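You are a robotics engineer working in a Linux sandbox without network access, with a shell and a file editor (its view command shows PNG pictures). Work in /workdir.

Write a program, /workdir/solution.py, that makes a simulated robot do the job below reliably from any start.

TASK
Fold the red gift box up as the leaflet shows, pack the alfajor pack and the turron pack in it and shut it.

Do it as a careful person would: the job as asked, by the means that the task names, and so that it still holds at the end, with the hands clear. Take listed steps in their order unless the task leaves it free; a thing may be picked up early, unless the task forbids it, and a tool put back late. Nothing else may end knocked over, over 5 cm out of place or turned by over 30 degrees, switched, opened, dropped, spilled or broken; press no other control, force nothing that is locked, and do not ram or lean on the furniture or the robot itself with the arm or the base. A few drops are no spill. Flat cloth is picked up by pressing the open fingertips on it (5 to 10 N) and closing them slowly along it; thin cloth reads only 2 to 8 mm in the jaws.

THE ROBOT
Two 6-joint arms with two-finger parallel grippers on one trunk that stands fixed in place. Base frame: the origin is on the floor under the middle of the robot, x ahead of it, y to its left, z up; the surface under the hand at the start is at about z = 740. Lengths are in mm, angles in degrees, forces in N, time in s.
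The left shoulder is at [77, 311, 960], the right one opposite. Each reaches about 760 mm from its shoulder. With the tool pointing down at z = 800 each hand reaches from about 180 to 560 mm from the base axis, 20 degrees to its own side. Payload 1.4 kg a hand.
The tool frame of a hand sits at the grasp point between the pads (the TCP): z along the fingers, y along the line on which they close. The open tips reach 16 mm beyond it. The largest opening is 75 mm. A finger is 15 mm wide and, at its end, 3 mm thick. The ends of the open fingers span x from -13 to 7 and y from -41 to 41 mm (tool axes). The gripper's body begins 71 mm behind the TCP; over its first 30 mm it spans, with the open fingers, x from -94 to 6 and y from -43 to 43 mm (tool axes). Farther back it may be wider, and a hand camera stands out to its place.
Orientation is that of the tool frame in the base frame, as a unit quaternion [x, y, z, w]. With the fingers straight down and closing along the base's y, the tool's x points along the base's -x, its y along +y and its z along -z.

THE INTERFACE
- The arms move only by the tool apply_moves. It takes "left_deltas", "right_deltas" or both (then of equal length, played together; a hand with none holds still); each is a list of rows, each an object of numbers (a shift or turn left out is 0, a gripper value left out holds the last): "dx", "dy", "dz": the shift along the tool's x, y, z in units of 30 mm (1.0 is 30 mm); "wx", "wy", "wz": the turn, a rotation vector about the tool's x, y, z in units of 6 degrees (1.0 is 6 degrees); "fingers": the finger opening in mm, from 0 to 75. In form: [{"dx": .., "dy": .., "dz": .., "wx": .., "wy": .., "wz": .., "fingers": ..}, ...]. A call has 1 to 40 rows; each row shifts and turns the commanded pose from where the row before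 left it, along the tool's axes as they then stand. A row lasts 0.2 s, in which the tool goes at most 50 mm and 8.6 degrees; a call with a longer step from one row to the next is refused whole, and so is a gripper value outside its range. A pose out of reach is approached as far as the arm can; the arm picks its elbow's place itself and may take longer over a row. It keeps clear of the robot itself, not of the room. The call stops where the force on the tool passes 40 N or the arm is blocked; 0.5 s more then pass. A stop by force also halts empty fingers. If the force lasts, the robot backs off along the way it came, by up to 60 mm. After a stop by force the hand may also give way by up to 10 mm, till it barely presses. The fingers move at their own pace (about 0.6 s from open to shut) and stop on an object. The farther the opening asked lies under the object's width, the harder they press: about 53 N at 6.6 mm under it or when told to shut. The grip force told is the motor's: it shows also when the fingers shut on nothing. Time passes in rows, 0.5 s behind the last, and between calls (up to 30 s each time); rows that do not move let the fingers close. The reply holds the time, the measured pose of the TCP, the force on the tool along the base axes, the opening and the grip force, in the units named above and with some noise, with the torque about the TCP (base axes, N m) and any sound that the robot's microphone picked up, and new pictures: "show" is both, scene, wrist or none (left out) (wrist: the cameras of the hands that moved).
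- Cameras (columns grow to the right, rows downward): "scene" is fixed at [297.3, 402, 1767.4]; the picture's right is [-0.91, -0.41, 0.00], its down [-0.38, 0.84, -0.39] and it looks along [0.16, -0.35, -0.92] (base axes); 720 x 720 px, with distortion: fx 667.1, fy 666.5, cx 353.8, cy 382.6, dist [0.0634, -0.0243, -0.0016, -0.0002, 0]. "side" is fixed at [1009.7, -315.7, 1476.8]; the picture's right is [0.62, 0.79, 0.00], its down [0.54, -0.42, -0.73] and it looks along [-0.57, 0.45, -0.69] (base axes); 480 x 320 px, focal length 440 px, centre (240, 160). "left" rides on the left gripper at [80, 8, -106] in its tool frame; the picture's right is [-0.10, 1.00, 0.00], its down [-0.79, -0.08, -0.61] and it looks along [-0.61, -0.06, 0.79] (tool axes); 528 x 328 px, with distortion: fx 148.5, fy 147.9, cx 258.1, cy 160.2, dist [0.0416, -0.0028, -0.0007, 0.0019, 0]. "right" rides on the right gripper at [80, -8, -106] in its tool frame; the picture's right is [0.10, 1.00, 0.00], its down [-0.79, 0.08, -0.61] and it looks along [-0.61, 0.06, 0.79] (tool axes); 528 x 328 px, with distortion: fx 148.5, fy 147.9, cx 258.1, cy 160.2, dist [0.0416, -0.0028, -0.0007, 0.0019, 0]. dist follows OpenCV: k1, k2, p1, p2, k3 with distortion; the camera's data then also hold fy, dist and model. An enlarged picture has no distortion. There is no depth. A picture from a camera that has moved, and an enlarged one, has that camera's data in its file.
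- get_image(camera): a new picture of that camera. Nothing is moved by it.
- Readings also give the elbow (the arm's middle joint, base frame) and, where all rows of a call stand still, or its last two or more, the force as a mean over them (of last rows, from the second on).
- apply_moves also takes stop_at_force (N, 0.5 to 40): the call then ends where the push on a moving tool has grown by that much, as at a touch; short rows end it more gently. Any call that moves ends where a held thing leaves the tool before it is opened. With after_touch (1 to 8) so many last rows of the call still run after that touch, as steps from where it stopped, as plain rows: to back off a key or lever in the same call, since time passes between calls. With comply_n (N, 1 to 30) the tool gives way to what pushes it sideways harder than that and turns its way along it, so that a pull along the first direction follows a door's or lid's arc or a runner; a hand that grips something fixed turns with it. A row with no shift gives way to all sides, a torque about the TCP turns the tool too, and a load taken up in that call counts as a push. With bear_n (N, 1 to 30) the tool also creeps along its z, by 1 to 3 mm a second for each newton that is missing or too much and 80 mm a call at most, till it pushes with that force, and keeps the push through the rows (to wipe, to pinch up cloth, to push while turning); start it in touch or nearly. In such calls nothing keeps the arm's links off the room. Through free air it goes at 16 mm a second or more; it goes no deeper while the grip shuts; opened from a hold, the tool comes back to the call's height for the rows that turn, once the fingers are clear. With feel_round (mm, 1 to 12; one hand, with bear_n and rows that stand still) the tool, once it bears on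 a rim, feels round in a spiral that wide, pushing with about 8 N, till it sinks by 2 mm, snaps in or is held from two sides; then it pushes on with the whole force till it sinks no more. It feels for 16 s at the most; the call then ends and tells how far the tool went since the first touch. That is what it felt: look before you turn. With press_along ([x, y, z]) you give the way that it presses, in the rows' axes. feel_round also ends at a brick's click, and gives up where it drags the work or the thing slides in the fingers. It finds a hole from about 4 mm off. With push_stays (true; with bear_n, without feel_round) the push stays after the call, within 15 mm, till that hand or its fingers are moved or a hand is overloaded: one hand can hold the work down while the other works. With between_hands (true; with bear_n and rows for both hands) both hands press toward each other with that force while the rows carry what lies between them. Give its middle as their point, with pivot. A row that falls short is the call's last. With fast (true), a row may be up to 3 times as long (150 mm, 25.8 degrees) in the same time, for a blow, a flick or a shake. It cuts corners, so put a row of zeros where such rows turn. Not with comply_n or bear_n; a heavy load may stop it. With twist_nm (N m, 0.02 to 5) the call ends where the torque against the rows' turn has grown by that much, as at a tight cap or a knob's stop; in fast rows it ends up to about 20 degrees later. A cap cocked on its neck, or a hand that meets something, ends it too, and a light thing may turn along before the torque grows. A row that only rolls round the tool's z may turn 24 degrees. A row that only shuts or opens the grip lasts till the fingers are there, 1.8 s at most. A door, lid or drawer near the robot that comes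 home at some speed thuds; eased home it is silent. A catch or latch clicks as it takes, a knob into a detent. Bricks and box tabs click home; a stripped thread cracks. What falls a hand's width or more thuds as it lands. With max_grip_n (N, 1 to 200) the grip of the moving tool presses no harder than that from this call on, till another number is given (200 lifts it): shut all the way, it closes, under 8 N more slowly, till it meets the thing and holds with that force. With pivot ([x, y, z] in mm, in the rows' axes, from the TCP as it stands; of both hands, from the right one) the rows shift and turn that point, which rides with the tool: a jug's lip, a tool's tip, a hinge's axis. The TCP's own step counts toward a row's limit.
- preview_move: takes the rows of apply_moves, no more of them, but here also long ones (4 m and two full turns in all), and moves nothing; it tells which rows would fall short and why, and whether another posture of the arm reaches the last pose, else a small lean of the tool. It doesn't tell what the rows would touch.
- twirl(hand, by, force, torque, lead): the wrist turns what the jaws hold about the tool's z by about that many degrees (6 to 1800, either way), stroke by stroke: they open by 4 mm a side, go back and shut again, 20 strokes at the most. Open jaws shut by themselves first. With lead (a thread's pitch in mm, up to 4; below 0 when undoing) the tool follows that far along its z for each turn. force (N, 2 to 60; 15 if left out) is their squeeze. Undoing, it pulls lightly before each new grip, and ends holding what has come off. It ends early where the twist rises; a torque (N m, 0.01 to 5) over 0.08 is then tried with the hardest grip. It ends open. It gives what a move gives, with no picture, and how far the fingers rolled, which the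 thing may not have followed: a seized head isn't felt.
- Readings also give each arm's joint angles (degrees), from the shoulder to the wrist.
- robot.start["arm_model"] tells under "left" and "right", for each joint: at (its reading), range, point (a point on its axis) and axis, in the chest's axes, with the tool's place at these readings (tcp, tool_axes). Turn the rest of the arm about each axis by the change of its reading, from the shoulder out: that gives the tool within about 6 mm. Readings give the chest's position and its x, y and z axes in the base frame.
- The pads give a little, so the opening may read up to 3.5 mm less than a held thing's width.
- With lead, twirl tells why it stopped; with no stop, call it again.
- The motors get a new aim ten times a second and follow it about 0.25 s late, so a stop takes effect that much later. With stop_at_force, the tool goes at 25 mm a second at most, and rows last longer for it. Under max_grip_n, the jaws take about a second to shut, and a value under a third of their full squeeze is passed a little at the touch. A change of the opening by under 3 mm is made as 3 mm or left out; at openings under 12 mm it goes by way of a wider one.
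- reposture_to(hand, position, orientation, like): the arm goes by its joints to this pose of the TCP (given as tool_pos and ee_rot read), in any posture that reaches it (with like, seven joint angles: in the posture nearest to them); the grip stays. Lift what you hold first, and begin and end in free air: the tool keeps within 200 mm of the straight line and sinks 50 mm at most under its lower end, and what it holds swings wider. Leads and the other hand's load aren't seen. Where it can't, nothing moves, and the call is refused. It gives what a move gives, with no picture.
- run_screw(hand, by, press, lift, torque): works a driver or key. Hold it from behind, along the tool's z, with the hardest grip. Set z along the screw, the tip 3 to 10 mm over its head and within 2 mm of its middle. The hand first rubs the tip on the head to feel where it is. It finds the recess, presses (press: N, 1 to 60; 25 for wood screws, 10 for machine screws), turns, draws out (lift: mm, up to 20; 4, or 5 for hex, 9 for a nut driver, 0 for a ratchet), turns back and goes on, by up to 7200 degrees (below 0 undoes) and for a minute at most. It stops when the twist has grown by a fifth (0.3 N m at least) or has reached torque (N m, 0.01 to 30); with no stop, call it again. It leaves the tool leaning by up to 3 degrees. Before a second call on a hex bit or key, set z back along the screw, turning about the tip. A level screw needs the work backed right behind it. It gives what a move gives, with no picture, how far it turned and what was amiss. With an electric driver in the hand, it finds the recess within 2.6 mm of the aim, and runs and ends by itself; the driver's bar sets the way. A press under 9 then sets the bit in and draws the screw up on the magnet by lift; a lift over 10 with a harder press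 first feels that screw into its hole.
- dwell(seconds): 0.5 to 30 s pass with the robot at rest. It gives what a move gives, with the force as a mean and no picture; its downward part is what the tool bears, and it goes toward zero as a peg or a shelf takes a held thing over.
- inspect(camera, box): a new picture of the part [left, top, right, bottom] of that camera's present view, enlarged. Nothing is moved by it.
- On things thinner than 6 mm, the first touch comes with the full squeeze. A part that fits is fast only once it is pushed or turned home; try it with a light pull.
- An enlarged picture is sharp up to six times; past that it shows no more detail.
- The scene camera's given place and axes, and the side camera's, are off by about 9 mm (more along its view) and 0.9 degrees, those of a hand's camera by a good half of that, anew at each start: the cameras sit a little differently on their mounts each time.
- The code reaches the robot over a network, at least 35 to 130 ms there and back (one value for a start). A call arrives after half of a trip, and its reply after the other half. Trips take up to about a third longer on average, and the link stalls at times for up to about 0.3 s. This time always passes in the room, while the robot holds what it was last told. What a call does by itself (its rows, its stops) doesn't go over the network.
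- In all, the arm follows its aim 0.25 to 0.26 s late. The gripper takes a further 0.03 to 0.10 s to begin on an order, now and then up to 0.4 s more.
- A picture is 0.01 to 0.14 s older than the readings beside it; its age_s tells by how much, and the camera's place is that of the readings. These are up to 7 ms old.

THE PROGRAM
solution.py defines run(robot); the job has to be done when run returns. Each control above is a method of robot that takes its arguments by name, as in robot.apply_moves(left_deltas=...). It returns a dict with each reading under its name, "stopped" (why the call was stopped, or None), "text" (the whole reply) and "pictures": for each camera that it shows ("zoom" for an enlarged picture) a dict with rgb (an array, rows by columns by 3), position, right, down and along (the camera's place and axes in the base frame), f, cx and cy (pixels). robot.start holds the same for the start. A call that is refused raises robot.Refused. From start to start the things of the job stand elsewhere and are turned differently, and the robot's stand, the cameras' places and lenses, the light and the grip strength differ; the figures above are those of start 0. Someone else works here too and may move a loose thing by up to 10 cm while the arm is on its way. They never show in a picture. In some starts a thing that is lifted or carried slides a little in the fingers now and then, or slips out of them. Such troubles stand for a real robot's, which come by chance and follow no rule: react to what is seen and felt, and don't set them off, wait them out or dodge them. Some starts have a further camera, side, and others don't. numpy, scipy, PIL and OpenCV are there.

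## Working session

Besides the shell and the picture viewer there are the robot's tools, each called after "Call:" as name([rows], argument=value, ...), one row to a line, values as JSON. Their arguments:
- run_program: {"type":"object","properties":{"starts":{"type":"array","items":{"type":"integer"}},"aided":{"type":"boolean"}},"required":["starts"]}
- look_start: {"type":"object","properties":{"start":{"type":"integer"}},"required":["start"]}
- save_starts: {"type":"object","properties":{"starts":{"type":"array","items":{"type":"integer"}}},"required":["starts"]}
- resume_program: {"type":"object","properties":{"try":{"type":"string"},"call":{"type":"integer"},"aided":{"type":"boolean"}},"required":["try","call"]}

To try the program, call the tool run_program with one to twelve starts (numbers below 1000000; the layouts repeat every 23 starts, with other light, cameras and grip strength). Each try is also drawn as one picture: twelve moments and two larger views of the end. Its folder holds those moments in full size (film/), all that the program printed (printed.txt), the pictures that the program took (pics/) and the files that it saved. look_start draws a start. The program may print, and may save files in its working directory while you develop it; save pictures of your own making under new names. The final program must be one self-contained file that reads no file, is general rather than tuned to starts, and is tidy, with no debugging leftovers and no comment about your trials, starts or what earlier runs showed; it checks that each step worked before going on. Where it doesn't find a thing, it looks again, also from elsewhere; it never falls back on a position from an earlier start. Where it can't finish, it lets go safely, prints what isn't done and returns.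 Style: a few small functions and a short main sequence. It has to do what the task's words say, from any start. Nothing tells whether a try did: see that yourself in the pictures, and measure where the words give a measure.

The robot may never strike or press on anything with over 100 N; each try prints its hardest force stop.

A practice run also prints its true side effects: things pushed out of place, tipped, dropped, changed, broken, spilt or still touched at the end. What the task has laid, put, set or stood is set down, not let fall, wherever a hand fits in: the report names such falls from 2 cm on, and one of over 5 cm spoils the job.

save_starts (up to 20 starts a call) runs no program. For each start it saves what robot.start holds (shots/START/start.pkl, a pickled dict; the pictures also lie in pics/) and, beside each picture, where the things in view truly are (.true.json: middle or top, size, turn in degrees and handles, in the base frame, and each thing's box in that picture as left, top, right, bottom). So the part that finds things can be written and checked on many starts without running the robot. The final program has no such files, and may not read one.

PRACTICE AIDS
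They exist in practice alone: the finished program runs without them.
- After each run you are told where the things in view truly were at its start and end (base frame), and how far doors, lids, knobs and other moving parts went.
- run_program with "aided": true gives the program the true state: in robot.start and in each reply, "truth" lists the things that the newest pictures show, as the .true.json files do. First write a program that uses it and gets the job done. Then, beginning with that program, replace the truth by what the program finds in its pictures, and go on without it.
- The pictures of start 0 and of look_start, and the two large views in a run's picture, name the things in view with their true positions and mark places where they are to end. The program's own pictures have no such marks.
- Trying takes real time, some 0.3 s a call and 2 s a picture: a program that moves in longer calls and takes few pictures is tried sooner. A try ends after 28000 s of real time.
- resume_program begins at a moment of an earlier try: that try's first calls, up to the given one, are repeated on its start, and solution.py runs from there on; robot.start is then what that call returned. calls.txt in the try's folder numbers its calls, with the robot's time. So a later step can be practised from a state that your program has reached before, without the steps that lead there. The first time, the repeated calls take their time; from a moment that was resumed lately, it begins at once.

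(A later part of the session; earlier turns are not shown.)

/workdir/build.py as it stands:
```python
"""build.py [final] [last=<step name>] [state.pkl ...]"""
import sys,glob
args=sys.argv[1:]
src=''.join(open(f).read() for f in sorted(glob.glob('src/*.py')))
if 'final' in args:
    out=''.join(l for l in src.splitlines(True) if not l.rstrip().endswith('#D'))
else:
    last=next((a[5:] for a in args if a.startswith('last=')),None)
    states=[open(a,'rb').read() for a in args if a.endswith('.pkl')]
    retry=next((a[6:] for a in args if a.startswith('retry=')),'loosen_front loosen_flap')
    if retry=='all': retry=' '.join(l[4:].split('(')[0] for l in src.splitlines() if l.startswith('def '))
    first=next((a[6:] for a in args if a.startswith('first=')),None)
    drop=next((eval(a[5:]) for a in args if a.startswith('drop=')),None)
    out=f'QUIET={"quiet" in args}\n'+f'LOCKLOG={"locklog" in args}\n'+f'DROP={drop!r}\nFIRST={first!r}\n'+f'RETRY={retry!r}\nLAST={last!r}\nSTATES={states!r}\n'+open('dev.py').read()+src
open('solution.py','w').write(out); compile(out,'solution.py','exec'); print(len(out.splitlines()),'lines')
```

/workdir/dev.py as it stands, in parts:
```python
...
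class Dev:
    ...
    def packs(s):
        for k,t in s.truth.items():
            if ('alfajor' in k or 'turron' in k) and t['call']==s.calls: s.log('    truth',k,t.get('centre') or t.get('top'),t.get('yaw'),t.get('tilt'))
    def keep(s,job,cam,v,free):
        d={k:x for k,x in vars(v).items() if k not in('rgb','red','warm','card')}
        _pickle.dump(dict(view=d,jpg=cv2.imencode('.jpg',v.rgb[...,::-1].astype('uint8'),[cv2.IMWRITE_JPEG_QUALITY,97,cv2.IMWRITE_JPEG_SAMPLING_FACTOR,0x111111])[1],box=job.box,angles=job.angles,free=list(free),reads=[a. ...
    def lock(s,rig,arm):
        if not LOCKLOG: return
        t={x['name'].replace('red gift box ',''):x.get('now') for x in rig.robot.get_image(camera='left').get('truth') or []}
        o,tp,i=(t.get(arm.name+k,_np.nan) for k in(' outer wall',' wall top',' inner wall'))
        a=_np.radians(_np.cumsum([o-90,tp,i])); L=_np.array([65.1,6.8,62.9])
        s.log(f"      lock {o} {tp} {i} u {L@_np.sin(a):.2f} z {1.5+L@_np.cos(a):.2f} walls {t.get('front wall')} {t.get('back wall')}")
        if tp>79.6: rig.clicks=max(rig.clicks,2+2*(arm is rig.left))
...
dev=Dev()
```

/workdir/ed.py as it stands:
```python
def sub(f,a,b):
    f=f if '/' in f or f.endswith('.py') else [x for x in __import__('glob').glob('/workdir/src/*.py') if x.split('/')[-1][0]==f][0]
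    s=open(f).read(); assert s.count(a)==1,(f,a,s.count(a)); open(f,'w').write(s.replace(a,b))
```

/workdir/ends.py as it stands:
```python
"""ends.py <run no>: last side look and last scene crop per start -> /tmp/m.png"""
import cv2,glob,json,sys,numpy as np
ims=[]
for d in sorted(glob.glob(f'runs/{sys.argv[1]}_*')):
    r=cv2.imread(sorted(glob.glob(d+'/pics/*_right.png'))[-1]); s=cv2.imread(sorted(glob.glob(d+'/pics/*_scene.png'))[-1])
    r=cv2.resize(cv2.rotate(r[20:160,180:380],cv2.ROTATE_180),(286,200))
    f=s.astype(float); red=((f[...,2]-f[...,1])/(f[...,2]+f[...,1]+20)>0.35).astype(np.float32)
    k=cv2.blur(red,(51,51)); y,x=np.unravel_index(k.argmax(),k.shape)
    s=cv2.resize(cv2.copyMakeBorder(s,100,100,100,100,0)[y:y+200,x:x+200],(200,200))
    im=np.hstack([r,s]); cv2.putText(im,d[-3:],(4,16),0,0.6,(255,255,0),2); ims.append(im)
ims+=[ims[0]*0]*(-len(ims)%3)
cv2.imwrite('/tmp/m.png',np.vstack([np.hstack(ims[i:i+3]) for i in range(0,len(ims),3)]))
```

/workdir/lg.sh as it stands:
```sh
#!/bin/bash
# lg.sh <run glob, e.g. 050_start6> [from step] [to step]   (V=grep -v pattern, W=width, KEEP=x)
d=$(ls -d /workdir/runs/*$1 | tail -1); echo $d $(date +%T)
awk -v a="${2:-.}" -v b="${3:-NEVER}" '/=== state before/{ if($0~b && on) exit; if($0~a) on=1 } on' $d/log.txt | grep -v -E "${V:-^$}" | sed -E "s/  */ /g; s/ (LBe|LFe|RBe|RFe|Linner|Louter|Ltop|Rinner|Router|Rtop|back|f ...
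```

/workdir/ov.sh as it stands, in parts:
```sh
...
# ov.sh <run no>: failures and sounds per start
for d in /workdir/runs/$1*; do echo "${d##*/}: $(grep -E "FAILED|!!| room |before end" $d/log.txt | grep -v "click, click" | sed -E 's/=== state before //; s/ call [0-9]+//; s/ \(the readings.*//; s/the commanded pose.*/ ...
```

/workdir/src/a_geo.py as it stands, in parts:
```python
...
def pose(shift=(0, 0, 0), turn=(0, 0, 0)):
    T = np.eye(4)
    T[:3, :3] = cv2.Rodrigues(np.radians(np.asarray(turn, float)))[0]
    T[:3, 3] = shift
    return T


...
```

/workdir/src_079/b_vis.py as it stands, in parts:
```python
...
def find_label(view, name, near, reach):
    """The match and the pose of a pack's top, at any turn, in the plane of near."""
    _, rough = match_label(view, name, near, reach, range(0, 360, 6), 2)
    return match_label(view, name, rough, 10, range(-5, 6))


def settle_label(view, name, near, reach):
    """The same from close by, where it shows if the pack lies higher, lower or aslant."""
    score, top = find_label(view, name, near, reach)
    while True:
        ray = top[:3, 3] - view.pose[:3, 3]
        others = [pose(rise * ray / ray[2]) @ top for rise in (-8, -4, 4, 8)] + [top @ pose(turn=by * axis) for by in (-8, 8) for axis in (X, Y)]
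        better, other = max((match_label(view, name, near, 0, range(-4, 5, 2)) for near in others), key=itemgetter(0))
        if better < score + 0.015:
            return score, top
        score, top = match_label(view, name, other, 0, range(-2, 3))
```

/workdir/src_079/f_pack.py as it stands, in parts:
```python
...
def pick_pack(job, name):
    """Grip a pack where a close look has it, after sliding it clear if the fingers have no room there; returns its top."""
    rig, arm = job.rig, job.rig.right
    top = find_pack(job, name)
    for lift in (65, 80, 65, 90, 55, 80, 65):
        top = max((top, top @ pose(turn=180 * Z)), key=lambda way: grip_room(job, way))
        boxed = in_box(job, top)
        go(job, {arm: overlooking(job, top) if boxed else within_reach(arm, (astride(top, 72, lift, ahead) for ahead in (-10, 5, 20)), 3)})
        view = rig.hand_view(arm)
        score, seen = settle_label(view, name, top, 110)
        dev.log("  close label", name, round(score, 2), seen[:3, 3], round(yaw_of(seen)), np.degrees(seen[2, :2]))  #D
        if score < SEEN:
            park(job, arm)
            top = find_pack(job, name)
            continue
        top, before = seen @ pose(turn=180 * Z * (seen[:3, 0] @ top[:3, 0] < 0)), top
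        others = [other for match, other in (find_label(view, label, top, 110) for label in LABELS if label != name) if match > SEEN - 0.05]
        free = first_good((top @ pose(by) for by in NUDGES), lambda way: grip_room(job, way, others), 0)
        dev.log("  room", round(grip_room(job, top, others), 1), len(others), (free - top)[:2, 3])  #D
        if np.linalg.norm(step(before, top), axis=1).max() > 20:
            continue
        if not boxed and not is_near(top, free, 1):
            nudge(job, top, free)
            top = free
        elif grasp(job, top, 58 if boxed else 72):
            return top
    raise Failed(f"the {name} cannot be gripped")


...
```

View /tmp/m.png

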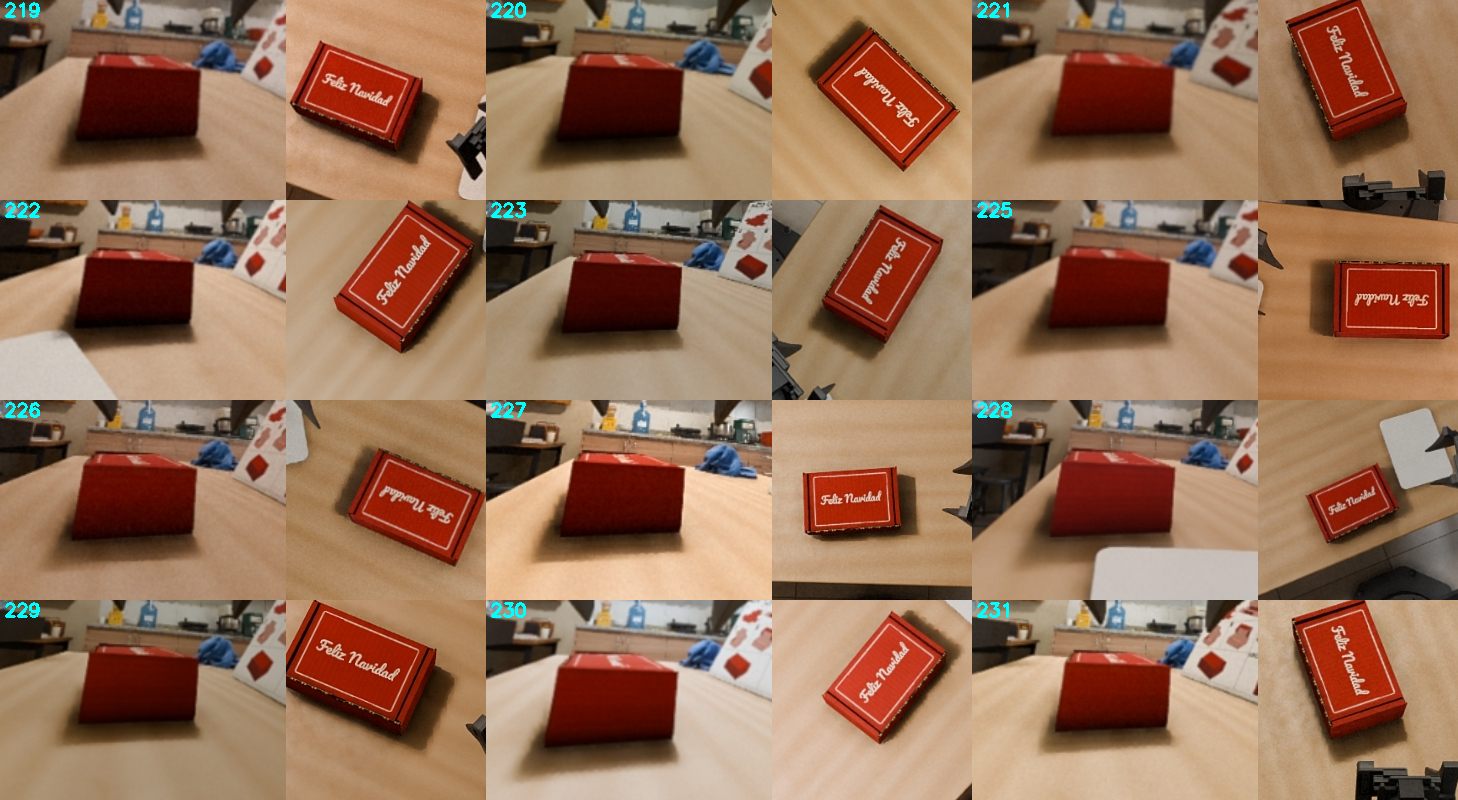

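```bash
cd /workdir; for f in runs/0[5-7]*/log.txt; do awk -v f=$f '/=== state before/{st=$(NF-2)} /held thing left/ && st ~ /^pack/ && !/FAILED/ && !/FORCED/ {print f, st, $0; getline; print "     ", $0}' $f; done | sed -E 's/the commanded pose.*//; s/  +/ /g' | cut -c1-150 | head -70; grep -l "forced drop" runs/*/log.txt | tr '\n' ' '
```

```text
runs/053_start17/log.txt pack_alfajor [256 443s] !! stopped in row 1 (right hand): the held thing left the tool; 
 [256 443s] R tip [ 350.6 -242.6 796.2] off [ -52.4 -387.9 -39.3] F [ 0.1 0.6 -0.3] w 12.0
runs/056_start13/log.txt pack_turron [327 544s] !! stopped in row 13 (right hand): the held thing left the tool; 
 [327 544s] R tip [416.8 -68.8 835.5] off [ 0.3 -99. 2. ] F [ 0.4 -0.9 0. ] w 33.2
runs/056_start2/log.txt pack_alfajor [253 432s] !! stopped in row 1 (right hand): the held thing left the tool; 
 [253 432s] R tip [ 464.8 -138.4 796.7] off [ 56.6 -231.1 -36.8] F [ 0.2 -0.4 -0.3] w 12.0
runs/058_start101/log.txt pack_alfajor [285 479s] !! stopped in row 7 (right hand): the held thing left the tool; 
 [285 479s] R tip [403.4 -98.3 833.6] off [ -4.1 -194.6 0.1] F [-0.4 0.1 -0.7] w 36.0
runs/072_start126/log.txt pack_turron [339 545s] !! stopped in row 2 (right hand): the held thing left the tool; 
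 [339 545s] R tip [ 324.2 -214.6 792.9] off [ 0.2 0. -0.6] F [ 0. 0.8 -0.7] w 37.0 g 0
runs/073_start187/log.txt pack_alfajor [262 487s] !! stopped in row 6 (right hand): the held thing left the tool; 
 [262 487s] R tip [384.2 -82.9 802.5] off [ -45.8 -230.9 -31. ] F [-0.1 -0.9 0.8] w 30.2 g 0
runs/075_start210/log.txt pack_alfajor [307 544s] !! stopped in row 5 (right hand): the held thing left the tool; 
 [307 544s] R tip [400.3 -95.2 802.4] off [ -31. -240.7 -31.1] F [-0.1 -0.4 0.4] w 18.1 g 0
runs/075_start216/log.txt pack_alfajor [347 625s] !! stopped in row 5 (right hand): the held thing left the tool; 
 [347 625s] R tip [442.6 -87.8 837.7] off [ 12.2 -182.7 4.2] F [1.3 0. 0.2] w 27.9 g 0
runs/059_start113/log.txt runs/059_start115/log.txt runs/059_start118/log.txt 
```

```bash
cd /workdir && for r in 073_start187 075_start210 075_start216; do V="L tip|scene fit|truth \(|truth  " W=140 ./lg.sh $r pack_alfajor pack_turron | sed -E 's/ F \[.*\] w/ w/' | head -52; done
```

```text
/workdir/runs/073_start187 09:16:22
[253 474s] === state before pack_alfajor call 253
[255 474s] truth alfajor pack [366.0, -137.0, 758.0] -51.0 0
[255 474s] truth turron pack [436.0, -81.0, 758.0] -51.0 0
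[255 474s] scene label alfajor 0.83 [322.4 -139.6 768. ] -54
[256 478s] R tip [317.7 -128.4 815.9] off [2.3 1.5 -2.6] w 71.8 g 0
[257 478s] close label alfajor 0.77 [327.2 -138.5 768. ] -54 [0. 0.]
[257 478s] room 29.7 0 [0. 0.]
[258 481s] R tip [325.4 -136. 752.8] off [-0.6 0.9 -0.7] w 71.8 g 0
[259 483s] R tip [325.4 -137. 752.5] off [-0.6 -0.1 -1. ] w 47.8 g 17
[260 484s] R tip [325.5 -137. 791.8] off [-0.5 -0.1 -1.7] w 47.8 g 16
[262 487s] !! stopped in row 6 (right hand): the held thing left the tool; the commanded pose is now the measured one
[262 487s] R tip [384.2 -82.9 802.5] off [-45.8 -230.9 -31. ] w 30.2 g 0
[262 487s] FAILED pack_alfajor a move was cut short: stopped in row 6 (right hand): the held thing left the tool; the commanded pose is now 
[263 488s] R tip [384. -82.1 802.5] off [-0.2 0.5 0. ] w 45.1 g 0
[266 492s] R tip [355.6 -72.6 852.7] off [0.3 -0.6 -1.5] w 45.1 g 0
[267 494s] R tip [229.5 -484.4 962.1] off [-1. -1.5 2.1] w 45.1 g 0
[270 494s] truth alfajor pack [387.0, -107.0, 768.0] -42.0 27
[270 494s] truth turron pack [436.0, -81.0, 758.0] -51.0 0
[270 494s] scene label alfajor 0.57 [339.8 -115.7 768. ] -44
[270 494s] stretched right [44.3 65.7 30. 62. -17.1 -52.2] [0.1 0.1 0. 8.7 -6.2 -1.5]
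[271 501s] R tip [429.5 116.3 850.8] off [-1.2 1.6 3.5] w 0.0 g 42
[272 501s] hand label alfajor 0.48 [251.9 110.2 787. ] 88 [0. 0.]
[273 504s] R tip [417. -128.3 892.8] off [1. 1.8 0.8] w 74.9 g 0
[274 504s] hand label alfajor 0.72 [344.8 -107.4 771. ] -42 [-8. 0.3]
[275 508s] R tip [340.4 -102.2 823.6] off [-0.6 2.1 0.9] w 71.8 g 0
[276 508s] close label alfajor 0.45 [267.8 -62.6 783.2] 54 [1.1 7.9]
[277 510s] R tip [230.7 -484.3 959. ] off [0.2 -1.5 -1. ] w 71.8 g 0
[278 510s] truth alfajor pack [387.0, -107.0, 768.0] -42.0 27
[278 510s] truth turron pack [436.0, -81.0, 758.0] -51.0 0
[278 510s] scene label alfajor 0.57 [339.8 -115.7 768. ] -44
[278 510s] stretched right [44.3 65.7 30. 62. -17.1 -52.2] [0.1 0.1 0. 8.7 -6.2 -1.5]
[279 516s] R tip [431.6 114.9 847.8] off [0.9 0.3 0.6] w 0.0 g 43
[280 516s] hand label alfajor 0.47 [252.1 108.1 787. ] 88 [0. 0.]
[281 519s] R tip [417.8 -128.9 890.7] off [1.8 1.2 -1.4] w 74.7 g 0
[282 519s] hand label alfajor 0.8 [345.2 -108.6 770.9] -42 [-8. 30.3]
[283 523s] R tip [320.9 -129.6 828.3] off [2.3 2.2 0.9] w 71.7 g 0
[284 523s] close label alfajor 0.49 [337.8 -119.5 762.2] 139 [7.4 -30.4]
[285 526s] R tip [231.1 -483.2 959.2] off [0.6 -0.4 -0.8] w 71.7 g 0
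[286 526s] truth alfajor pack [387.0, -107.0, 768.0] -42.0 27
[286 526s] truth turron pack [436.0, -81.0, 758.0] -51.0 0
[286 526s] scene label alfajor 0.57 [339.8 -115.7 768. ] -44
[286 526s] stretched right [44.3 65.7 30. 62. -17.1 -52.2] [0.1 0.1 0. 8.7 -6.2 -1.5]
[287 531s] R tip [430.2 113.4 847.1] off [-0.4 -1.2 -0.2] w 0.0 g 41
[288 531s] hand label alfajor 0.48 [253.1 108.1 787. ] 88 [0. 0.]
[289 534s] R tip [417.3 -129.6 891.5] off [1.3 0.5 -0.6] w 74.7 g 0
[290 534s] hand label alfajor 0.73 [344.8 -107.4 771. ] -42 [-8. 0.3]
[291 538s] R tip [340.7 -103.3 824.6] off [-0.3 1.1 1.9] w 71.7 g 0
[292 538s] close label alfajor 0.58 [348.9 -113.2 770.3] -45 [-0. 0.1]
[293 541s] R tip [228.8 -483.6 960.3] off [-1.7 -0.7 0.3] w 71.7 g 0
[294 541s] truth alfajor pack [387.0, -107.0, 768.0] -42.0 27
[294 541s] truth turron pack [436.0, -81.0, 758.0] -51.0 0
/workdir/runs/075_start210 09:16:22
[297 529s] === state before pack_alfajor call 297
[299 529s] truth alfajor pack [366.0, -137.0, 758.0] -51.0 0
[299 529s] truth turron pack [436.0, -81.0, 758.0] -51.0 0
[299 529s] scene label alfajor 0.77 [367.4 -143.5 768. ] -50
[300 534s] R tip [361.7 -133.3 821. ] off [2.1 1. 2.5] w 71.7 g 0
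[302 535s] close label alfajor 0.8 [373.4 -143.6 768. ] -50 [0. 0.]
[302 535s] room 24.8 1 [0. 0.]
[303 537s] R tip [371.7 -140.7 752.7] off [-0.4 1.4 -0.8] w 71.7 g 0
[304 540s] R tip [370.8 -142. 752.4] off [-1.3 0.1 -1.1] w 47.7 g 16
[305 541s] R tip [370.9 -141.7 791.7] off [-1.2 0.5 -1.8] w 47.7 g 16
[307 544s] !! stopped in row 5 (right hand): the held thing left the tool; the commanded pose is now the measured one
[307 544s] R tip [400.3 -95.2 802.4] off [-31. -240.7 -31.1] w 18.1 g 0
[307 544s] FAILED pack_alfajor a move was cut short: stopped in row 5 (right hand): the held thing left the tool; the commanded pose is now 
[308 546s] R tip [400.3 -95.6 802.5] off [0.1 -0.5 0.1] w 33.0 g 0
[311 549s] R tip [370. -84.3 852.5] off [-0.7 -1.6 -0.4] w 33.0 g 0
[312 551s] R tip [229.9 -482.2 961.5] off [-0.6 0.7 1.5] w 33.0 g 0
[315 551s] truth alfajor pack [374.0, -116.0, 758.0] -40.0 0
[315 551s] truth turron pack [436.0, -81.0, 758.0] -51.0 0
[315 551s] scene label alfajor 0.75 [375. -122. 768.] -39
[316 556s] R tip [369. -113.1 823.6] off [3.3 1.3 5.1] w 72.0 g 0
[318 558s] close label alfajor 0.82 [381.1 -122.4 768. ] -39 [0. 0.]
[318 558s] room 6.2 1 [0. 0.]
[319 560s] R tip [380.2 -121.4 752.4] off [0.6 -0.2 -1.1] w 72.0 g 0
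[320 562s] R tip [380.2 -122.9 752. ] off [0.7 -1.7 -1.5] w 47.7 g 16
[321 564s] R tip [378.5 -123.2 790.3] off [-1. -2. -3.2] w 47.7 g 17
[323 568s] R tip [429.2 143.4 828.5] off [-2.1 -2.1 -5. ] w 47.7 g 16
[324 569s] R tip [442.5 143.7 817.8] off [-1.8 -3.3 -3.7] w 47.7 g 17
[325 571s] R tip [449.7 147.1 750.3] off [0.5 -0.5 2.8] w 47.7 g 16
[326 576s] R tip [410.6 -59. 845.9] off [0.1 0.5 -2.6] w 54.7 g 0
[327 578s] R tip [229.4 -483.1 956.4] off [-1.1 -0.3 -3.6] w 54.7 g 0
[329 578s] packed 171 [6.3 7.6 9.5]
/workdir/runs/075_start216 09:16:22
[337 611s] === state before pack_alfajor call 337
[339 611s] truth alfajor pack [494.0, -148.0, 758.0] 177.0 0
[339 611s] truth turron pack [488.0, -238.0, 758.0] 177.0 0
[339 611s] scene label alfajor 0.83 [493.9 -151.4 768. ] 176
[340 616s] R tip [481.5 -146.9 816.5] off [-0.4 3.6 -2. ] w 71.8 g 0
[342 617s] close label alfajor 0.79 [497.9 -152.1 768. ] 176 [0. 0.]
[342 617s] room 24.9 1 [0. 0.]
[343 619s] R tip [495.5 -151.5 753.4] off [-0.4 0.5 -0.1] w 71.8 g 0
[344 621s] R tip [496. -151.1 754.2] off [0.1 0.9 0.2] w 47.7 g 19
[345 622s] R tip [493.3 -150.7 791.6] off [-2.5 1.3 -1.9] w 47.7 g 19
[347 625s] !! stopped in row 5 (right hand): the held thing left the tool; the commanded pose is now the measured one
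[347 625s] R tip [442.6 -87.8 837.7] off [12.2 -182.7 4.2] w 27.9 g 0
[347 625s] FAILED pack_alfajor a move was cut short: stopped in row 5 (right hand): the held thing left the tool; the commanded pose is now 
[348 626s] R tip [441.6 -87.7 837. ] off [-0.5 0.2 -0.4] w 42.8 g 0
[351 631s] R tip [405.9 -90.9 883.9] off [0.9 0.2 -0.7] w 42.8 g 0
[352 633s] R tip [230.4 -483.4 962.5] off [-0.1 -0.6 2.5] w 42.8 g 0
[355 633s] truth alfajor pack [447.0, -108.0, 758.0] 180.0 0
[355 633s] truth turron pack [488.0, -238.0, 758.0] 177.0 0
[355 633s] scene label alfajor 0.8 [447. -110.5 768. ] 179
[356 639s] R tip [435.7 -106.1 818.9] off [0.7 4.2 0.4] w 72.0 g 0
[358 640s] close label alfajor 0.72 [450. -112.1 768. ] 179 [0. 0.]
[358 640s] room 16.3 1 [0. 0.]
[359 643s] R tip [447.2 -110.7 755.6] off [-0.8 1.3 2.1] w 72.0 g 0
[360 645s] R tip [447.3 -110.3 757. ] off [-0.6 1.7 0.8] w 47.7 g 19
[361 646s] R tip [446.1 -112.7 792.1] off [-1.9 -0.7 -1.4] w 47.7 g 19
[363 650s] R tip [427.4 94.4 832. ] off [-3. -0.5 -1.5] w 47.7 g 18
[364 651s] R tip [439. 93.3 819.3] off [-4.3 -2.7 -2.2] w 47.7 g 19
[365 653s] R tip [447.5 95.6 753. ] off [-0.8 -0.7 5.5] w 47.7 g 19
[366 658s] R tip [401.5 -108.8 849.2] off [-0.5 0.3 0.7] w 54.7 g 0
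[367 660s] R tip [231.6 -482.8 963.1] off [1.1 0. 3.1] w 54.7 g 0
[369 660s] packed 171 [12.7 16.5 22.8]
```

```bash
cd /workdir && export OMP_NUM_THREADS=1 && python3 - <<'E'
from ed import sub
sub('b','''    score, top = find_label(view, name, near, reach)
    while True:
''','''    score, top = max((find_label(view, name, near @ pose(turn=roll * X), reach) for roll in (0, -24, 24)), key=itemgetter(0))
    while True:
''')
sub('f','''        score, seen = settle_label(view, name, top, 110)
''','''        dev.keep_pack(job, view, name, top)  #D
        score, seen = settle_label(view, name, top, 110)
''')
s=open('dev.py').read()
s=s.replace("    def lock(s,rig,arm):","""    def keep_pack(s,job,v,name,top):
        s.keep(job,'pack',v,[name,top]); s.packs()
    def lock(s,rig,arm):""").replace("if ('alfajor' in k or 'turron' in k) and","if ('alfajor' in k or 'turron' in k or 'board' in k) and")
open('dev.py','w').write(s)
E
python3 build.py quiet retry=all last=pack_turron "drop=(2,11)"; grep -n "def cut" -A10 dev.py | head -3; python3 -c "
for s in range(232,256): print(s,s%23,end='; ')"
```

```text
1746 lines
24:    def cut(s,kw):
25-        if not s.step.startswith('pack') or 'right_deltas' not in kw: return
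26-        rows=kw['right_deltas']
232 2; 233 3; 234 4; 235 5; 236 6; 237 7; 238 8; 239 9; 240 10; 241 11; 242 12; 243 13; 244 14; 245 15; 246 16; 247 17; 248 18; 249 19; 250 20; 251 21; 252 22; 253 0; 254 1; 255 2; 
```

```bash
cd /workdir && python3 build.py quiet retry=all "drop=(2,11)"
```

```text
1746 lines
```

Call:
run_program(starts=[232,233,234,235,236,237,238,239,240,241,242,243], aided=true)

```text
start 232: the program ran to its end; ended at 817 s after 476 calls; force stops 0; side effects: none; picture: runs/080_start232/film.png
truly, at the start (base frame, mm): red gift box middle [469.0, 257.0, 741.0], turned -114.0 degrees; alfajor pack middle [450.0, -123.0, 758.0], turned 161.0 degrees; red gift box inside top [473.0, 255.0, 743.0], turned -114.0 degrees; turron pack middle [420.0, -208.0, 758.0], turned 161.0 degrees; red gift box right front ear middle [340.0, 188.0, 741.0], turned to -0.0 degrees (shut 90.0, open 0.0); red gift box front wall middle [386.0, 294.0, 741.0], turned to 0.0 degrees (shut 90.0, open 0.0); red gift box right outer wall middle [418.0, 142.0, 741.0], turned to -0.0 degrees (shut 90.0, open 0.0); red gift box right wall top middle [403.0, 109.0, 741.0], turned to 0.0 degrees (shut 90.0, open 0.0); red gift box right inner wall middle [389.0, 77.0, 741.0], turned to 0.0 degrees (shut 90.0, open 0.0); red gift box left front ear middle [435.0, 400.0, 741.0], turned to -0.0 degrees (shut 90.0, open 0.0); red gift box right back ear middle [504.0, 114.0, 741.0], turned to 0.0 degrees (shut 90.0, open 0.0); red gift box left outer wall middle [521.0, 372.0, 741.0], turned to -0.0 degrees (shut 90.0, open 0.0); red gift box back wall middle [553.0, 219.0, 741.0], turned to -0.0 degrees (shut 90.0, open 0.0); red gift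 box left wall top middle [536.0, 405.0, 741.0], turned to 0.0 degrees (shut 90.0, open 0.0); red gift box left back ear middle [599.0, 326.0, 741.0], turned to 0.0 degrees (shut 90.0, open 0.0); red gift box left inner wall middle [550.0, 437.0, 741.0], turned to 0.0 degrees (shut 90.0, open 0.0)
truly, at the end (base frame, mm): red gift box middle [441.0, 62.0, 741.0], turned -87.0 degrees; alfajor pack middle [443.0, 92.0, 753.0], turned -177.0 degrees; red gift box inside top [445.0, 62.0, 743.0], turned -87.0 degrees; turron pack middle [446.0, 29.0, 753.0], turned -178.0 degrees; red gift box left wall top middle [436.0, 152.0, 807.0], turned to 80.7 degrees (shut 90.0, open 0.0); red gift box left front ear middle [403.0, 150.0, 773.0], turned to 89.5 degrees (shut 90.0, open 0.0); red gift box left outer wall middle [436.0, 155.0, 774.0], turned to 89.6 degrees (shut 90.0, open 0.0); red gift box left inner wall middle [436.0, 148.0, 776.0], turned to 98.6 degrees (shut 90.0, open 0.0); red gift box left lid wing middle [437.0, 144.0, 780.0], turned to 89.1 degrees (shut 90.0, open 0.0); sweets board middle [438.0, -164.0, 744.0], turned 160.0 degrees; red gift box left back ear middle [468.0, 153.0, 772.0], turned to 89.5 degrees (shut 90.0, open 0.0)
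truly, parts that move: red gift box right front ear turns from 90 (shut) to 0 (open) degrees: -0 at the start, -13.6 to 137.7 on the way, 89.5 at the end; red gift box front wall turns from 90 (shut) to 0 (open) degrees: 0 at the start, 0 to 141.5 on the way, 89.3 at the end; red gift box right outer wall turns from 90 (shut) to 0 (open) degrees: -0 at the start, -0.1 to 94.1 on the way, 89.6 at the end; red gift box right wall top turns from 90 (shut) to 0 (open) degrees: 0 at the start, -0.2 to 98.9 on the way, 88.3 at the end; red gift box right inner wall turns from 90 (shut) to 0 (open) degrees: 0 at the start, 0 to 110.6 on the way, 91 at the end; red gift box left front ear turns from 90 (shut) to 0 (open) degrees: -0 at the start, -13.6 to 138.3 on the way, 89.5 at the end; red gift box right back ear turns from 90 (shut) to 0 (open) degrees: 0 at the start, -6 to 133.3 on the way, 89.5 at the end; red gift box left outer wall turns from 90 (shut) to 0 (open) degrees: -0 at the start, -0 to 90.4 on the way, 89.6 at the end

start 233: the program ran to its end; ended at 736 s after 419 calls; force stops 0; side effects: alfajor pack was let fall 4 cm into its place; picture: runs/080_start233/film.png
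truly, at the start (base frame, mm): red gift box middle [480.0, 198.0, 741.0], turned -34.0 degrees; alfajor pack middle [366.0, -137.0, 758.0], turned -51.0 degrees; red gift box inside top [482.0, 202.0, 743.0], turned -34.0 degrees; turron pack middle [436.0, -81.0, 758.0], turned -51.0 degrees; red gift box left front ear middle [333.0, 188.0, 741.0], turned to -0.0 degrees (shut 90.0, open 0.0); red gift box left outer wall middle [375.0, 268.0, 741.0], turned to -0.0 degrees (shut 90.0, open 0.0); red gift box left wall top middle [345.0, 288.0, 741.0], turned to 0.0 degrees (shut 90.0, open 0.0); red gift box left inner wall middle [316.0, 308.0, 741.0], turned to 0.0 degrees (shut 90.0, open 0.0); red gift box front wall middle [429.0, 122.0, 741.0], turned to 0.0 degrees (shut 90.0, open 0.0); red gift box left back ear middle [433.0, 338.0, 741.0], turned to 0.0 degrees (shut 90.0, open 0.0); red gift box back wall middle [531.0, 275.0, 741.0], turned to -0.0 degrees (shut 90.0, open 0.0); red gift box right front ear middle [527.0, 59.0, 741.0], turned to -0.0 degrees (shut 90.0, open 0.0); red gift box right outer wall middle [585.0, 128.0, 741.0], turned to -0.0 degrees (shut 90.0, open 0.0); red gift box left lid wing middle [493.0, 409.0, 741.0], turned to 0.0 degrees (shut 90.0, open 0.0); red gift box lid middle [581.0, 349.0, 741.0], turned to -0.0 degrees (shut 90.0, open 0.0); red gift box right back ear middle [627.0, 209.0, 741.0], turned to 0.0 degrees (shut 90.0, open 0.0)
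truly, at the end (base frame, mm): red gift box middle [448.0, 115.0, 741.0], turned -84.0 degrees; alfajor pack middle [439.0, -65.0, 778.0], turned 2.0 degrees; red gift box inside top [452.0, 115.0, 743.0], turned -84.0 degrees; turron pack middle [436.0, -80.0, 758.0], turned -51.0 degrees; red gift box left lid wing middle [497.0, 227.0, 865.0], turned to 0.2 degrees (shut 90.0, open 0.0); red gift box left wall top middle [438.0, 204.0, 807.0], turned to 80.6 degrees (shut 90.0, open 0.0); red gift box left front ear middle [405.0, 201.0, 773.0], turned to 89.5 degrees (shut 90.0, open 0.0); red gift box left outer wall middle [437.0, 208.0, 774.0], turned to 89.6 degrees (shut 90.0, open 0.0); red gift box left inner wall middle [438.0, 201.0, 776.0], turned to 98.7 degrees (shut 90.0, open 0.0); red gift box left back ear middle [471.0, 208.0, 773.0], turned to 89.5 degrees (shut 90.0, open 0.0)
truly, parts that move: red gift box left front ear turns from 90 (shut) to 0 (open) degrees: -0 at the start, -6.7 to 136.9 on the way, 89.5 at the end; red gift box left outer wall turns from 90 (shut) to 0 (open) degrees: -0 at the start, -0 to 90.3 on the way, 89.6 at the end; red gift box left wall top turns from 90 (shut) to 0 (open) degrees: 0 at the start, -0.1 to 98.3 on the way, 80.6 at the end; red gift box left inner wall turns from 90 (shut) to 0 (open) degrees: 0 at the start, -0.1 to 111.4 on the way, 98.7 at the end; red gift box front wall turns from 90 (shut) to 0 (open) degrees: 0 at the start, 0 to 138.1 on the way, 88.8 at the end; red gift box left back ear turns from 90 (shut) to 0 (open) degrees: 0 at the start, -5.4 to 133.4 on the way, 89.5 at the end; red gift box back wall turns from 90 (shut) to 0 (open) degrees: -0 at the start, -0.1 to 137.5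 on the way, 88.8 at the end; red gift box right front ear turns from 90 (shut) to 0 (open) degrees: -0 at the start, -6.7 to 132.2 on the way, 89.5 at the end
Stopped while pack_alfajor: the alfajor cannot be gripped. Not done: pack_alfajor, pack_turron, fold_flap, fold_wings, lead_wings_in, shut_lid.

start 234: the program ran to its end; ended at 671 s after 358 calls; force stops 0; side effects: sweet alfajor was dropped, not set down; alfajor pack was let fall 8 cm into its place; picture: runs/080_start234/film.png
truly, at the start (base frame, mm): red gift box middle [465.0, 211.0, 741.0], turned -8.0 degrees; alfajor pack middle [456.0, -183.0, 758.0], turned 44.0 degrees; red gift box inside top [465.0, 215.0, 743.0], turned -8.0 degrees; turron pack middle [394.0, -119.0, 758.0], turned 44.0 degrees; red gift box left lid wing middle [386.0, 406.0, 741.0], turned to 0.0 degrees (shut 90.0, open 0.0); red gift box tuck flap middle [504.0, 476.0, 741.0], turned to -0.0 degrees (shut 90.0, open 0.0); red gift box left back ear middle [363.0, 317.0, 741.0], turned to 0.0 degrees (shut 90.0, open 0.0); red gift box lid middle [491.0, 390.0, 741.0], turned to -0.0 degrees (shut 90.0, open 0.0); red gift box back wall middle [478.0, 302.0, 741.0], turned to -0.0 degrees (shut 90.0, open 0.0); red gift box left inner wall middle [270.0, 240.0, 741.0], turned to -0.0 degrees (shut 90.0, open 0.0); red gift box left wall top middle [305.0, 234.0, 741.0], turned to -0.0 degrees (shut 90.0, open 0.0); red gift box left outer wall middle [340.0, 229.0, 741.0], turned to -0.0 degrees (shut 90.0, open 0.0); sweets board middle [425.0, -151.0, 744.0], turned 44.0 degrees; red gift box right lid wing middle [596.0, 375.0, 741.0], turned to 0.0 degrees (shut 90.0, open 0.0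)
truly, at the end (base frame, mm): red gift box middle [443.0, 89.0, 741.0], turned -86.0 degrees; alfajor pack middle [458.0, -44.0, 755.0], turned -13.0 degrees; red gift box inside top [447.0, 89.0, 743.0], turned -86.0 degrees; turron pack middle [394.0, -119.0, 758.0], turned 44.0 degrees; red gift box left lid wing middle [496.0, 198.0, 865.0], turned to 0.2 degrees (shut 90.0, open 0.0); red gift box left wall top middle [437.0, 179.0, 807.0], turned to 84.6 degrees (shut 90.0, open 0.0); red gift box left front ear middle [404.0, 176.0, 773.0], turned to 89.5 degrees (shut 90.0, open 0.0); red gift box left outer wall middle [437.0, 182.0, 774.0], turned to 89.6 degrees (shut 90.0, open 0.0); red gift box left inner wall middle [437.0, 175.0, 775.0], turned to 94.7 degrees (shut 90.0, open 0.0); red gift box left back ear middle [470.0, 181.0, 773.0], turned to 89.5 degrees (shut 90.0, open 0.0); sweets board middle [425.0, -151.0, 744.0], turned 44.0 degrees
truly, parts that move: red gift box left lid wing turns from 90 (shut) to 0 (open) degrees: 0 at the start, 0 to 0.3 on the way, 0.2 at the end; red gift box tuck flap turns from 90 (shut) to 0 (open) degrees: -0 at the start, -13 to 55.1 on the way, -1.5 at the end; red gift box left back ear turns from 90 (shut) to 0 (open) degrees: 0 at the start, -8.5 to 132.9 on the way, 89.5 at the end; red gift box lid turns from 90 (shut) to 0 (open) degrees: -0 at the start, -3.8 to 6.4 on the way, 0.2 at the end; red gift box back wall turns from 90 (shut) to 0 (open) degrees: -0 at the start, -0.1 to 139 on the way, 89.1 at the end; red gift box left inner wall turns from 90 (shut) to 0 (open) degrees: -0 at the start, -0.1 to 108.4 on the way, 94.7 at the end; red gift box left wall top turns from 90 (shut) to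 0 (open) degrees: -0 at the start, -0.2 to 98.1 on the way, 84.6 at the end; red gift box left outer wall turns from 90 (shut) to 0 (open) degrees: -0 at the start, -0 to 90.3 on the way, 89.6 at the end
Stopped while pack_alfajor: the alfajor is not to be seen. Not done: pack_alfajor, pack_turron, fold_flap, fold_wings, lead_wings_in, shut_lid.

start 235: the program ran to its end; ended at 771 s after 438 calls; force stops 0; side effects: none; picture: runs/080_start235/film.png
truly, at the start (base frame, mm): red gift box middle [436.0, 165.0, 741.0], turned -73.0 degrees; alfajor pack middle [378.0, -213.0, 758.0], turned -73.0 degrees; red gift box inside top [439.0, 166.0, 743.0], turned -73.0 degrees; turron pack middle [464.0, -186.0, 758.0], turned -73.0 degrees; red gift box left inner wall middle [380.0, 354.0, 741.0], turned to 0.0 degrees (shut 90.0, open 0.0); red gift box left wall top middle [390.0, 320.0, 741.0], turned to 0.0 degrees (shut 90.0, open 0.0); red gift box left front ear middle [316.0, 251.0, 741.0], turned to -0.0 degrees (shut 90.0, open 0.0); red gift box left outer wall middle [400.0, 286.0, 741.0], turned to -0.0 degrees (shut 90.0, open 0.0); sweets board middle [421.0, -199.0, 744.0], turned -73.0 degrees; red gift box left back ear middle [489.0, 302.0, 741.0], turned to 0.0 degrees (shut 90.0, open 0.0); red gift box front wall middle [348.0, 139.0, 741.0], turned to 0.0 degrees (shut 90.0, open 0.0); red gift box left lid wing middle [580.0, 319.0, 741.0], turned to 0.0 degrees (shut 90.0, open 0.0)
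truly, at the end (base frame, mm): red gift box middle [449.0, 72.0, 741.0], turned -87.0 degrees; alfajor pack middle [451.0, 103.0, 753.0], turned 4.0 degrees; red gift box inside top [453.0, 72.0, 743.0], turned -87.0 degrees; turron pack middle [454.0, 41.0, 753.0], turned -176.0 degrees; red gift box left wall top middle [445.0, 162.0, 807.0], turned to 82.7 degrees (shut 90.0, open 0.0); sweets board middle [421.0, -199.0, 744.0], turned -73.0 degrees; red gift box left front ear middle [412.0, 160.0, 773.0], turned to 89.5 degrees (shut 90.0, open 0.0); red gift box left outer wall middle [444.0, 165.0, 774.0], turned to 89.6 degrees (shut 90.0, open 0.0); red gift box left inner wall middle [445.0, 158.0, 775.0], turned to 96.6 degrees (shut 90.0, open 0.0); red gift box left lid wing middle [446.0, 154.0, 780.0], turned to 89.1 degrees (shut 90.0, open 0.0); red gift box left back ear middle [477.0, 163.0, 772.0], turned to 89.5 degrees (shut 90.0, open 0.0)
truly, parts that move: red gift box left inner wall turns from 90 (shut) to 0 (open) degrees: 0 at the start, -0.1 to 110.3 on the way, 96.6 at the end; red gift box left wall top turns from 90 (shut) to 0 (open) degrees: 0 at the start, -0.3 to 98.9 on the way, 82.7 at the end; red gift box left front ear turns from 90 (shut) to 0 (open) degrees: -0 at the start, -9.2 to 138 on the way, 89.5 at the end; red gift box left outer wall turns from 90 (shut) to 0 (open) degrees: -0 at the start, -0 to 90.4 on the way, 89.6 at the end; red gift box left back ear turns from 90 (shut) to 0 (open) degrees: 0 at the start, -3.4 to 133.5 on the way, 89.5 at the end; red gift box front wall turns from 90 (shut) to 0 (open) degrees: 0 at the start, 0 to 139.3 on the way, 89.2 at the end; red gift box left lid wing turns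 from 90 (shut) to 0 (open) degrees: 0 at the start, -0.2 to 131.7 on the way, 89.1 at the end; red gift box back wall turns from 90 (shut) to 0 (open) degrees: -0 at the start, -0.3 to 136.2 on the way, 91.2 at the end

start 236: the program ran to its end; ended at 738 s after 439 calls; force stops 0; side effects: none; picture: runs/080_start236/film.png
truly, at the start (base frame, mm): red gift box middle [442.0, 113.0, 741.0], turned -122.0 degrees; alfajor pack middle [537.0, -306.0, 758.0], turned 93.0 degrees; red gift box inside top [445.0, 111.0, 743.0], turned -122.0 degrees; turron pack middle [447.0, -311.0, 758.0], turned 93.0 degrees; red gift box right front ear middle [304.0, 62.0, 741.0], turned to -0.0 degrees (shut 90.0, open 0.0); red gift box front wall middle [365.0, 161.0, 741.0], turned to 0.0 degrees (shut 90.0, open 0.0); red gift box right outer wall middle [376.0, 6.0, 741.0], turned to -0.0 degrees (shut 90.0, open 0.0); red gift box right wall top middle [357.0, -24.0, 741.0], turned to 0.0 degrees (shut 90.0, open 0.0); red gift box right inner wall middle [338.0, -54.0, 741.0], turned to 0.0 degrees (shut 90.0, open 0.0); red gift box right back ear middle [457.0, -33.0, 741.0], turned to 0.0 degrees (shut 90.0, open 0.0); red gift box left front ear middle [427.0, 260.0, 741.0], turned to -0.0 degrees (shut 90.0, open 0.0); red gift box back wall middle [520.0, 65.0, 741.0], turned to -0.0 degrees (shut 90.0, open 0.0); red gift box left outer wall middle [509.0, 220.0, 741.0], turned to -0.0 degrees (shut 90.0, open 0.0); red gift box left wall top middle [528.0, 251.0, 741.0], turned to 0.0 degrees (shut 90.0, open 0.0); red gift box left back ear middle [580.0, 164.0, 741.0], turned to 0.0 degrees (shut 90.0, open 0.0); red gift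 box right lid wing middle [541.0, -73.0, 741.0], turned to 0.0 degrees (shut 90.0, open 0.0)
truly, at the end (base frame, mm): red gift box middle [438.0, 64.0, 741.0], turned -88.0 degrees; alfajor pack middle [438.0, 90.0, 753.0], turned -176.0 degrees; red gift box inside top [442.0, 64.0, 743.0], turned -88.0 degrees; turron pack middle [439.0, 32.0, 753.0], turned -177.0 degrees; sweets board middle [492.0, -308.0, 744.0], turned 93.0 degrees; red gift box left wall top middle [435.0, 154.0, 807.0], turned to 81.0 degrees (shut 90.0, open 0.0); red gift box left front ear middle [401.0, 153.0, 773.0], turned to 89.5 degrees (shut 90.0, open 0.0); red gift box left outer wall middle [434.0, 158.0, 774.0], turned to 89.6 degrees (shut 90.0, open 0.0); red gift box left inner wall middle [435.0, 151.0, 776.0], turned to 98.3 degrees (shut 90.0, open 0.0); red gift box left lid wing middle [435.0, 147.0, 780.0], turned to 89.1 degrees (shut 90.0, open 0.0)
truly, parts that move: red gift box right front ear turns from 90 (shut) to 0 (open) degrees: -0 at the start, -8.4 to 133.3 on the way, 89.5 at the end; red gift box front wall turns from 90 (shut) to 0 (open) degrees: 0 at the start, 0 to 139 on the way, 89.2 at the end; red gift box right outer wall turns from 90 (shut) to 0 (open) degrees: -0 at the start, -0 to 94.2 on the way, 89.6 at the end; red gift box right wall top turns from 90 (shut) to 0 (open) degrees: 0 at the start, -0.4 to 90.1 on the way, 86.2 at the end; red gift box right inner wall turns from 90 (shut) to 0 (open) degrees: 0 at the start, 0 to 111.4 on the way, 93.1 at the end; red gift box right back ear turns from 90 (shut) to 0 (open) degrees: 0 at the start, -8.9 to 126.9 on the way, 89.5 at the end; red gift box left front ear turns from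 90 (shut) to 0 (open) degrees: -0 at the start, -8.4 to 137.4 on the way, 89.5 at the end; red gift box back wall turns from 90 (shut) to 0 (open) degrees: -0 at the start, -0.1 to 139.2 on the way, 91.2 at the end

start 237: the program ran to its end; ended at 752 s after 419 calls; force stops 0; side effects: none; picture: runs/080_start237/film.png
truly, at the start (base frame, mm): red gift box middle [497.0, 104.0, 741.0], turned -3.0 degrees; alfajor pack middle [556.0, -221.0, 758.0], turned 104.0 degrees; red gift box inside top [497.0, 108.0, 743.0], turned -3.0 degrees; turron pack middle [469.0, -243.0, 758.0], turned 104.0 degrees; red gift box left lid wing middle [400.0, 292.0, 741.0], turned to 0.0 degrees (shut 90.0, open 0.0); red gift box tuck flap middle [511.0, 372.0, 741.0], turned to -0.0 degrees (shut 90.0, open 0.0); red gift box left back ear middle [386.0, 200.0, 741.0], turned to 0.0 degrees (shut 90.0, open 0.0); red gift box lid middle [506.0, 286.0, 741.0], turned to -0.0 degrees (shut 90.0, open 0.0); red gift box left inner wall middle [300.0, 114.0, 741.0], turned to -0.0 degrees (shut 90.0, open 0.0); red gift box back wall middle [502.0, 196.0, 741.0], turned to -0.0 degrees (shut 90.0, open 0.0); red gift box left wall top middle [335.0, 113.0, 741.0], turned to -0.0 degrees (shut 90.0, open 0.0); sweets board middle [512.0, -232.0, 744.0], turned 104.0 degrees; red gift box left outer wall middle [371.0, 111.0, 741.0], turned to -0.0 degrees (shut 90.0, open 0.0); red gift box right lid wing middle [612.0, 281.0, 741.0], turned to 0.0 degrees (shut 90.0, open 0.0)
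truly, at the end (base frame, mm): red gift box middle [434.0, 70.0, 741.0], turned -86.0 degrees; alfajor pack middle [436.0, 98.0, 753.0], turned -174.0 degrees; red gift box inside top [438.0, 70.0, 743.0], turned -86.0 degrees; turron pack middle [440.0, 34.0, 753.0], turned -176.0 degrees; red gift box left wall top middle [428.0, 160.0, 807.0], turned to 80.7 degrees (shut 90.0, open 0.0); red gift box left front ear middle [395.0, 157.0, 773.0], turned to 89.5 degrees (shut 90.0, open 0.0); red gift box left outer wall middle [427.0, 163.0, 774.0], turned to 89.6 degrees (shut 90.0, open 0.0); red gift box left inner wall middle [428.0, 156.0, 776.0], turned to 98.6 degrees (shut 90.0, open 0.0); red gift box left lid wing middle [429.0, 152.0, 780.0], turned to 89.1 degrees (shut 90.0, open 0.0); sweets board middle [515.0, -247.0, 744.0], turned 103.0 degrees; red gift box left back ear middle [459.0, 162.0, 772.0], turned to 89.5 degrees (shut 90.0, open 0.0)
truly, parts that move: red gift box left lid wing turns from 90 (shut) to 0 (open) degrees: 0 at the start, -0.8 to 123.1 on the way, 89.1 at the end; red gift box tuck flap turns from 90 (shut) to 0 (open) degrees: -0 at the start, -12.8 to 124.7 on the way, 88.5 at the end; red gift box left back ear turns from 90 (shut) to 0 (open) degrees: 0 at the start, -10 to 134 on the way, 89.5 at the end; red gift box lid turns from 90 (shut) to 0 (open) degrees: -0 at the start, -3.2 to 91.1 on the way, 91.1 at the end; red gift box left inner wall turns from 90 (shut) to 0 (open) degrees: -0 at the start, -0 to 109.9 on the way, 98.6 at the end; red gift box back wall turns from 90 (shut) to 0 (open) degrees: -0 at the start, -0.1 to 139.7 on the way, 91.2 at the end; red gift box left wall top turns from 90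 (shut) to 0 (open) degrees: -0 at the start, -0.3 to 98.2 on the way, 80.7 at the end; red gift box left outer wall turns from 90 (shut) to 0 (open) degrees: -0 at the start, -0 to 90.3 on the way, 89.6 at the end

start 238: the program ran to its end; ended at 727 s after 404 calls; force stops 0; side effects: none; picture: runs/080_start238/film.png
truly, at the start (base frame, mm): red gift box middle [539.0, 106.0, 741.0], turned 27.0 degrees; alfajor pack middle [407.0, -253.0, 758.0], turned -134.0 degrees; red gift box inside top [537.0, 110.0, 743.0], turned 27.0 degrees; turron pack middle [471.0, -316.0, 758.0], turned -134.0 degrees; red gift box tuck flap middle [416.0, 344.0, 741.0], turned to -0.0 degrees (shut 90.0, open 0.0); red gift box left lid wing middle [361.0, 219.0, 741.0], turned to 0.0 degrees (shut 90.0, open 0.0); sweets board middle [439.0, -284.0, 744.0], turned -134.0 degrees; red gift box lid middle [455.0, 267.0, 741.0], turned to -0.0 degrees (shut 90.0, open 0.0); red gift box right lid wing middle [549.0, 317.0, 741.0], turned to 0.0 degrees (shut 90.0, open 0.0); red gift box left back ear middle [394.0, 133.0, 741.0], turned to 0.0 degrees (shut 90.0, open 0.0); red gift box back wall middle [497.0, 188.0, 741.0], turned to -0.0 degrees (shut 90.0, open 0.0)
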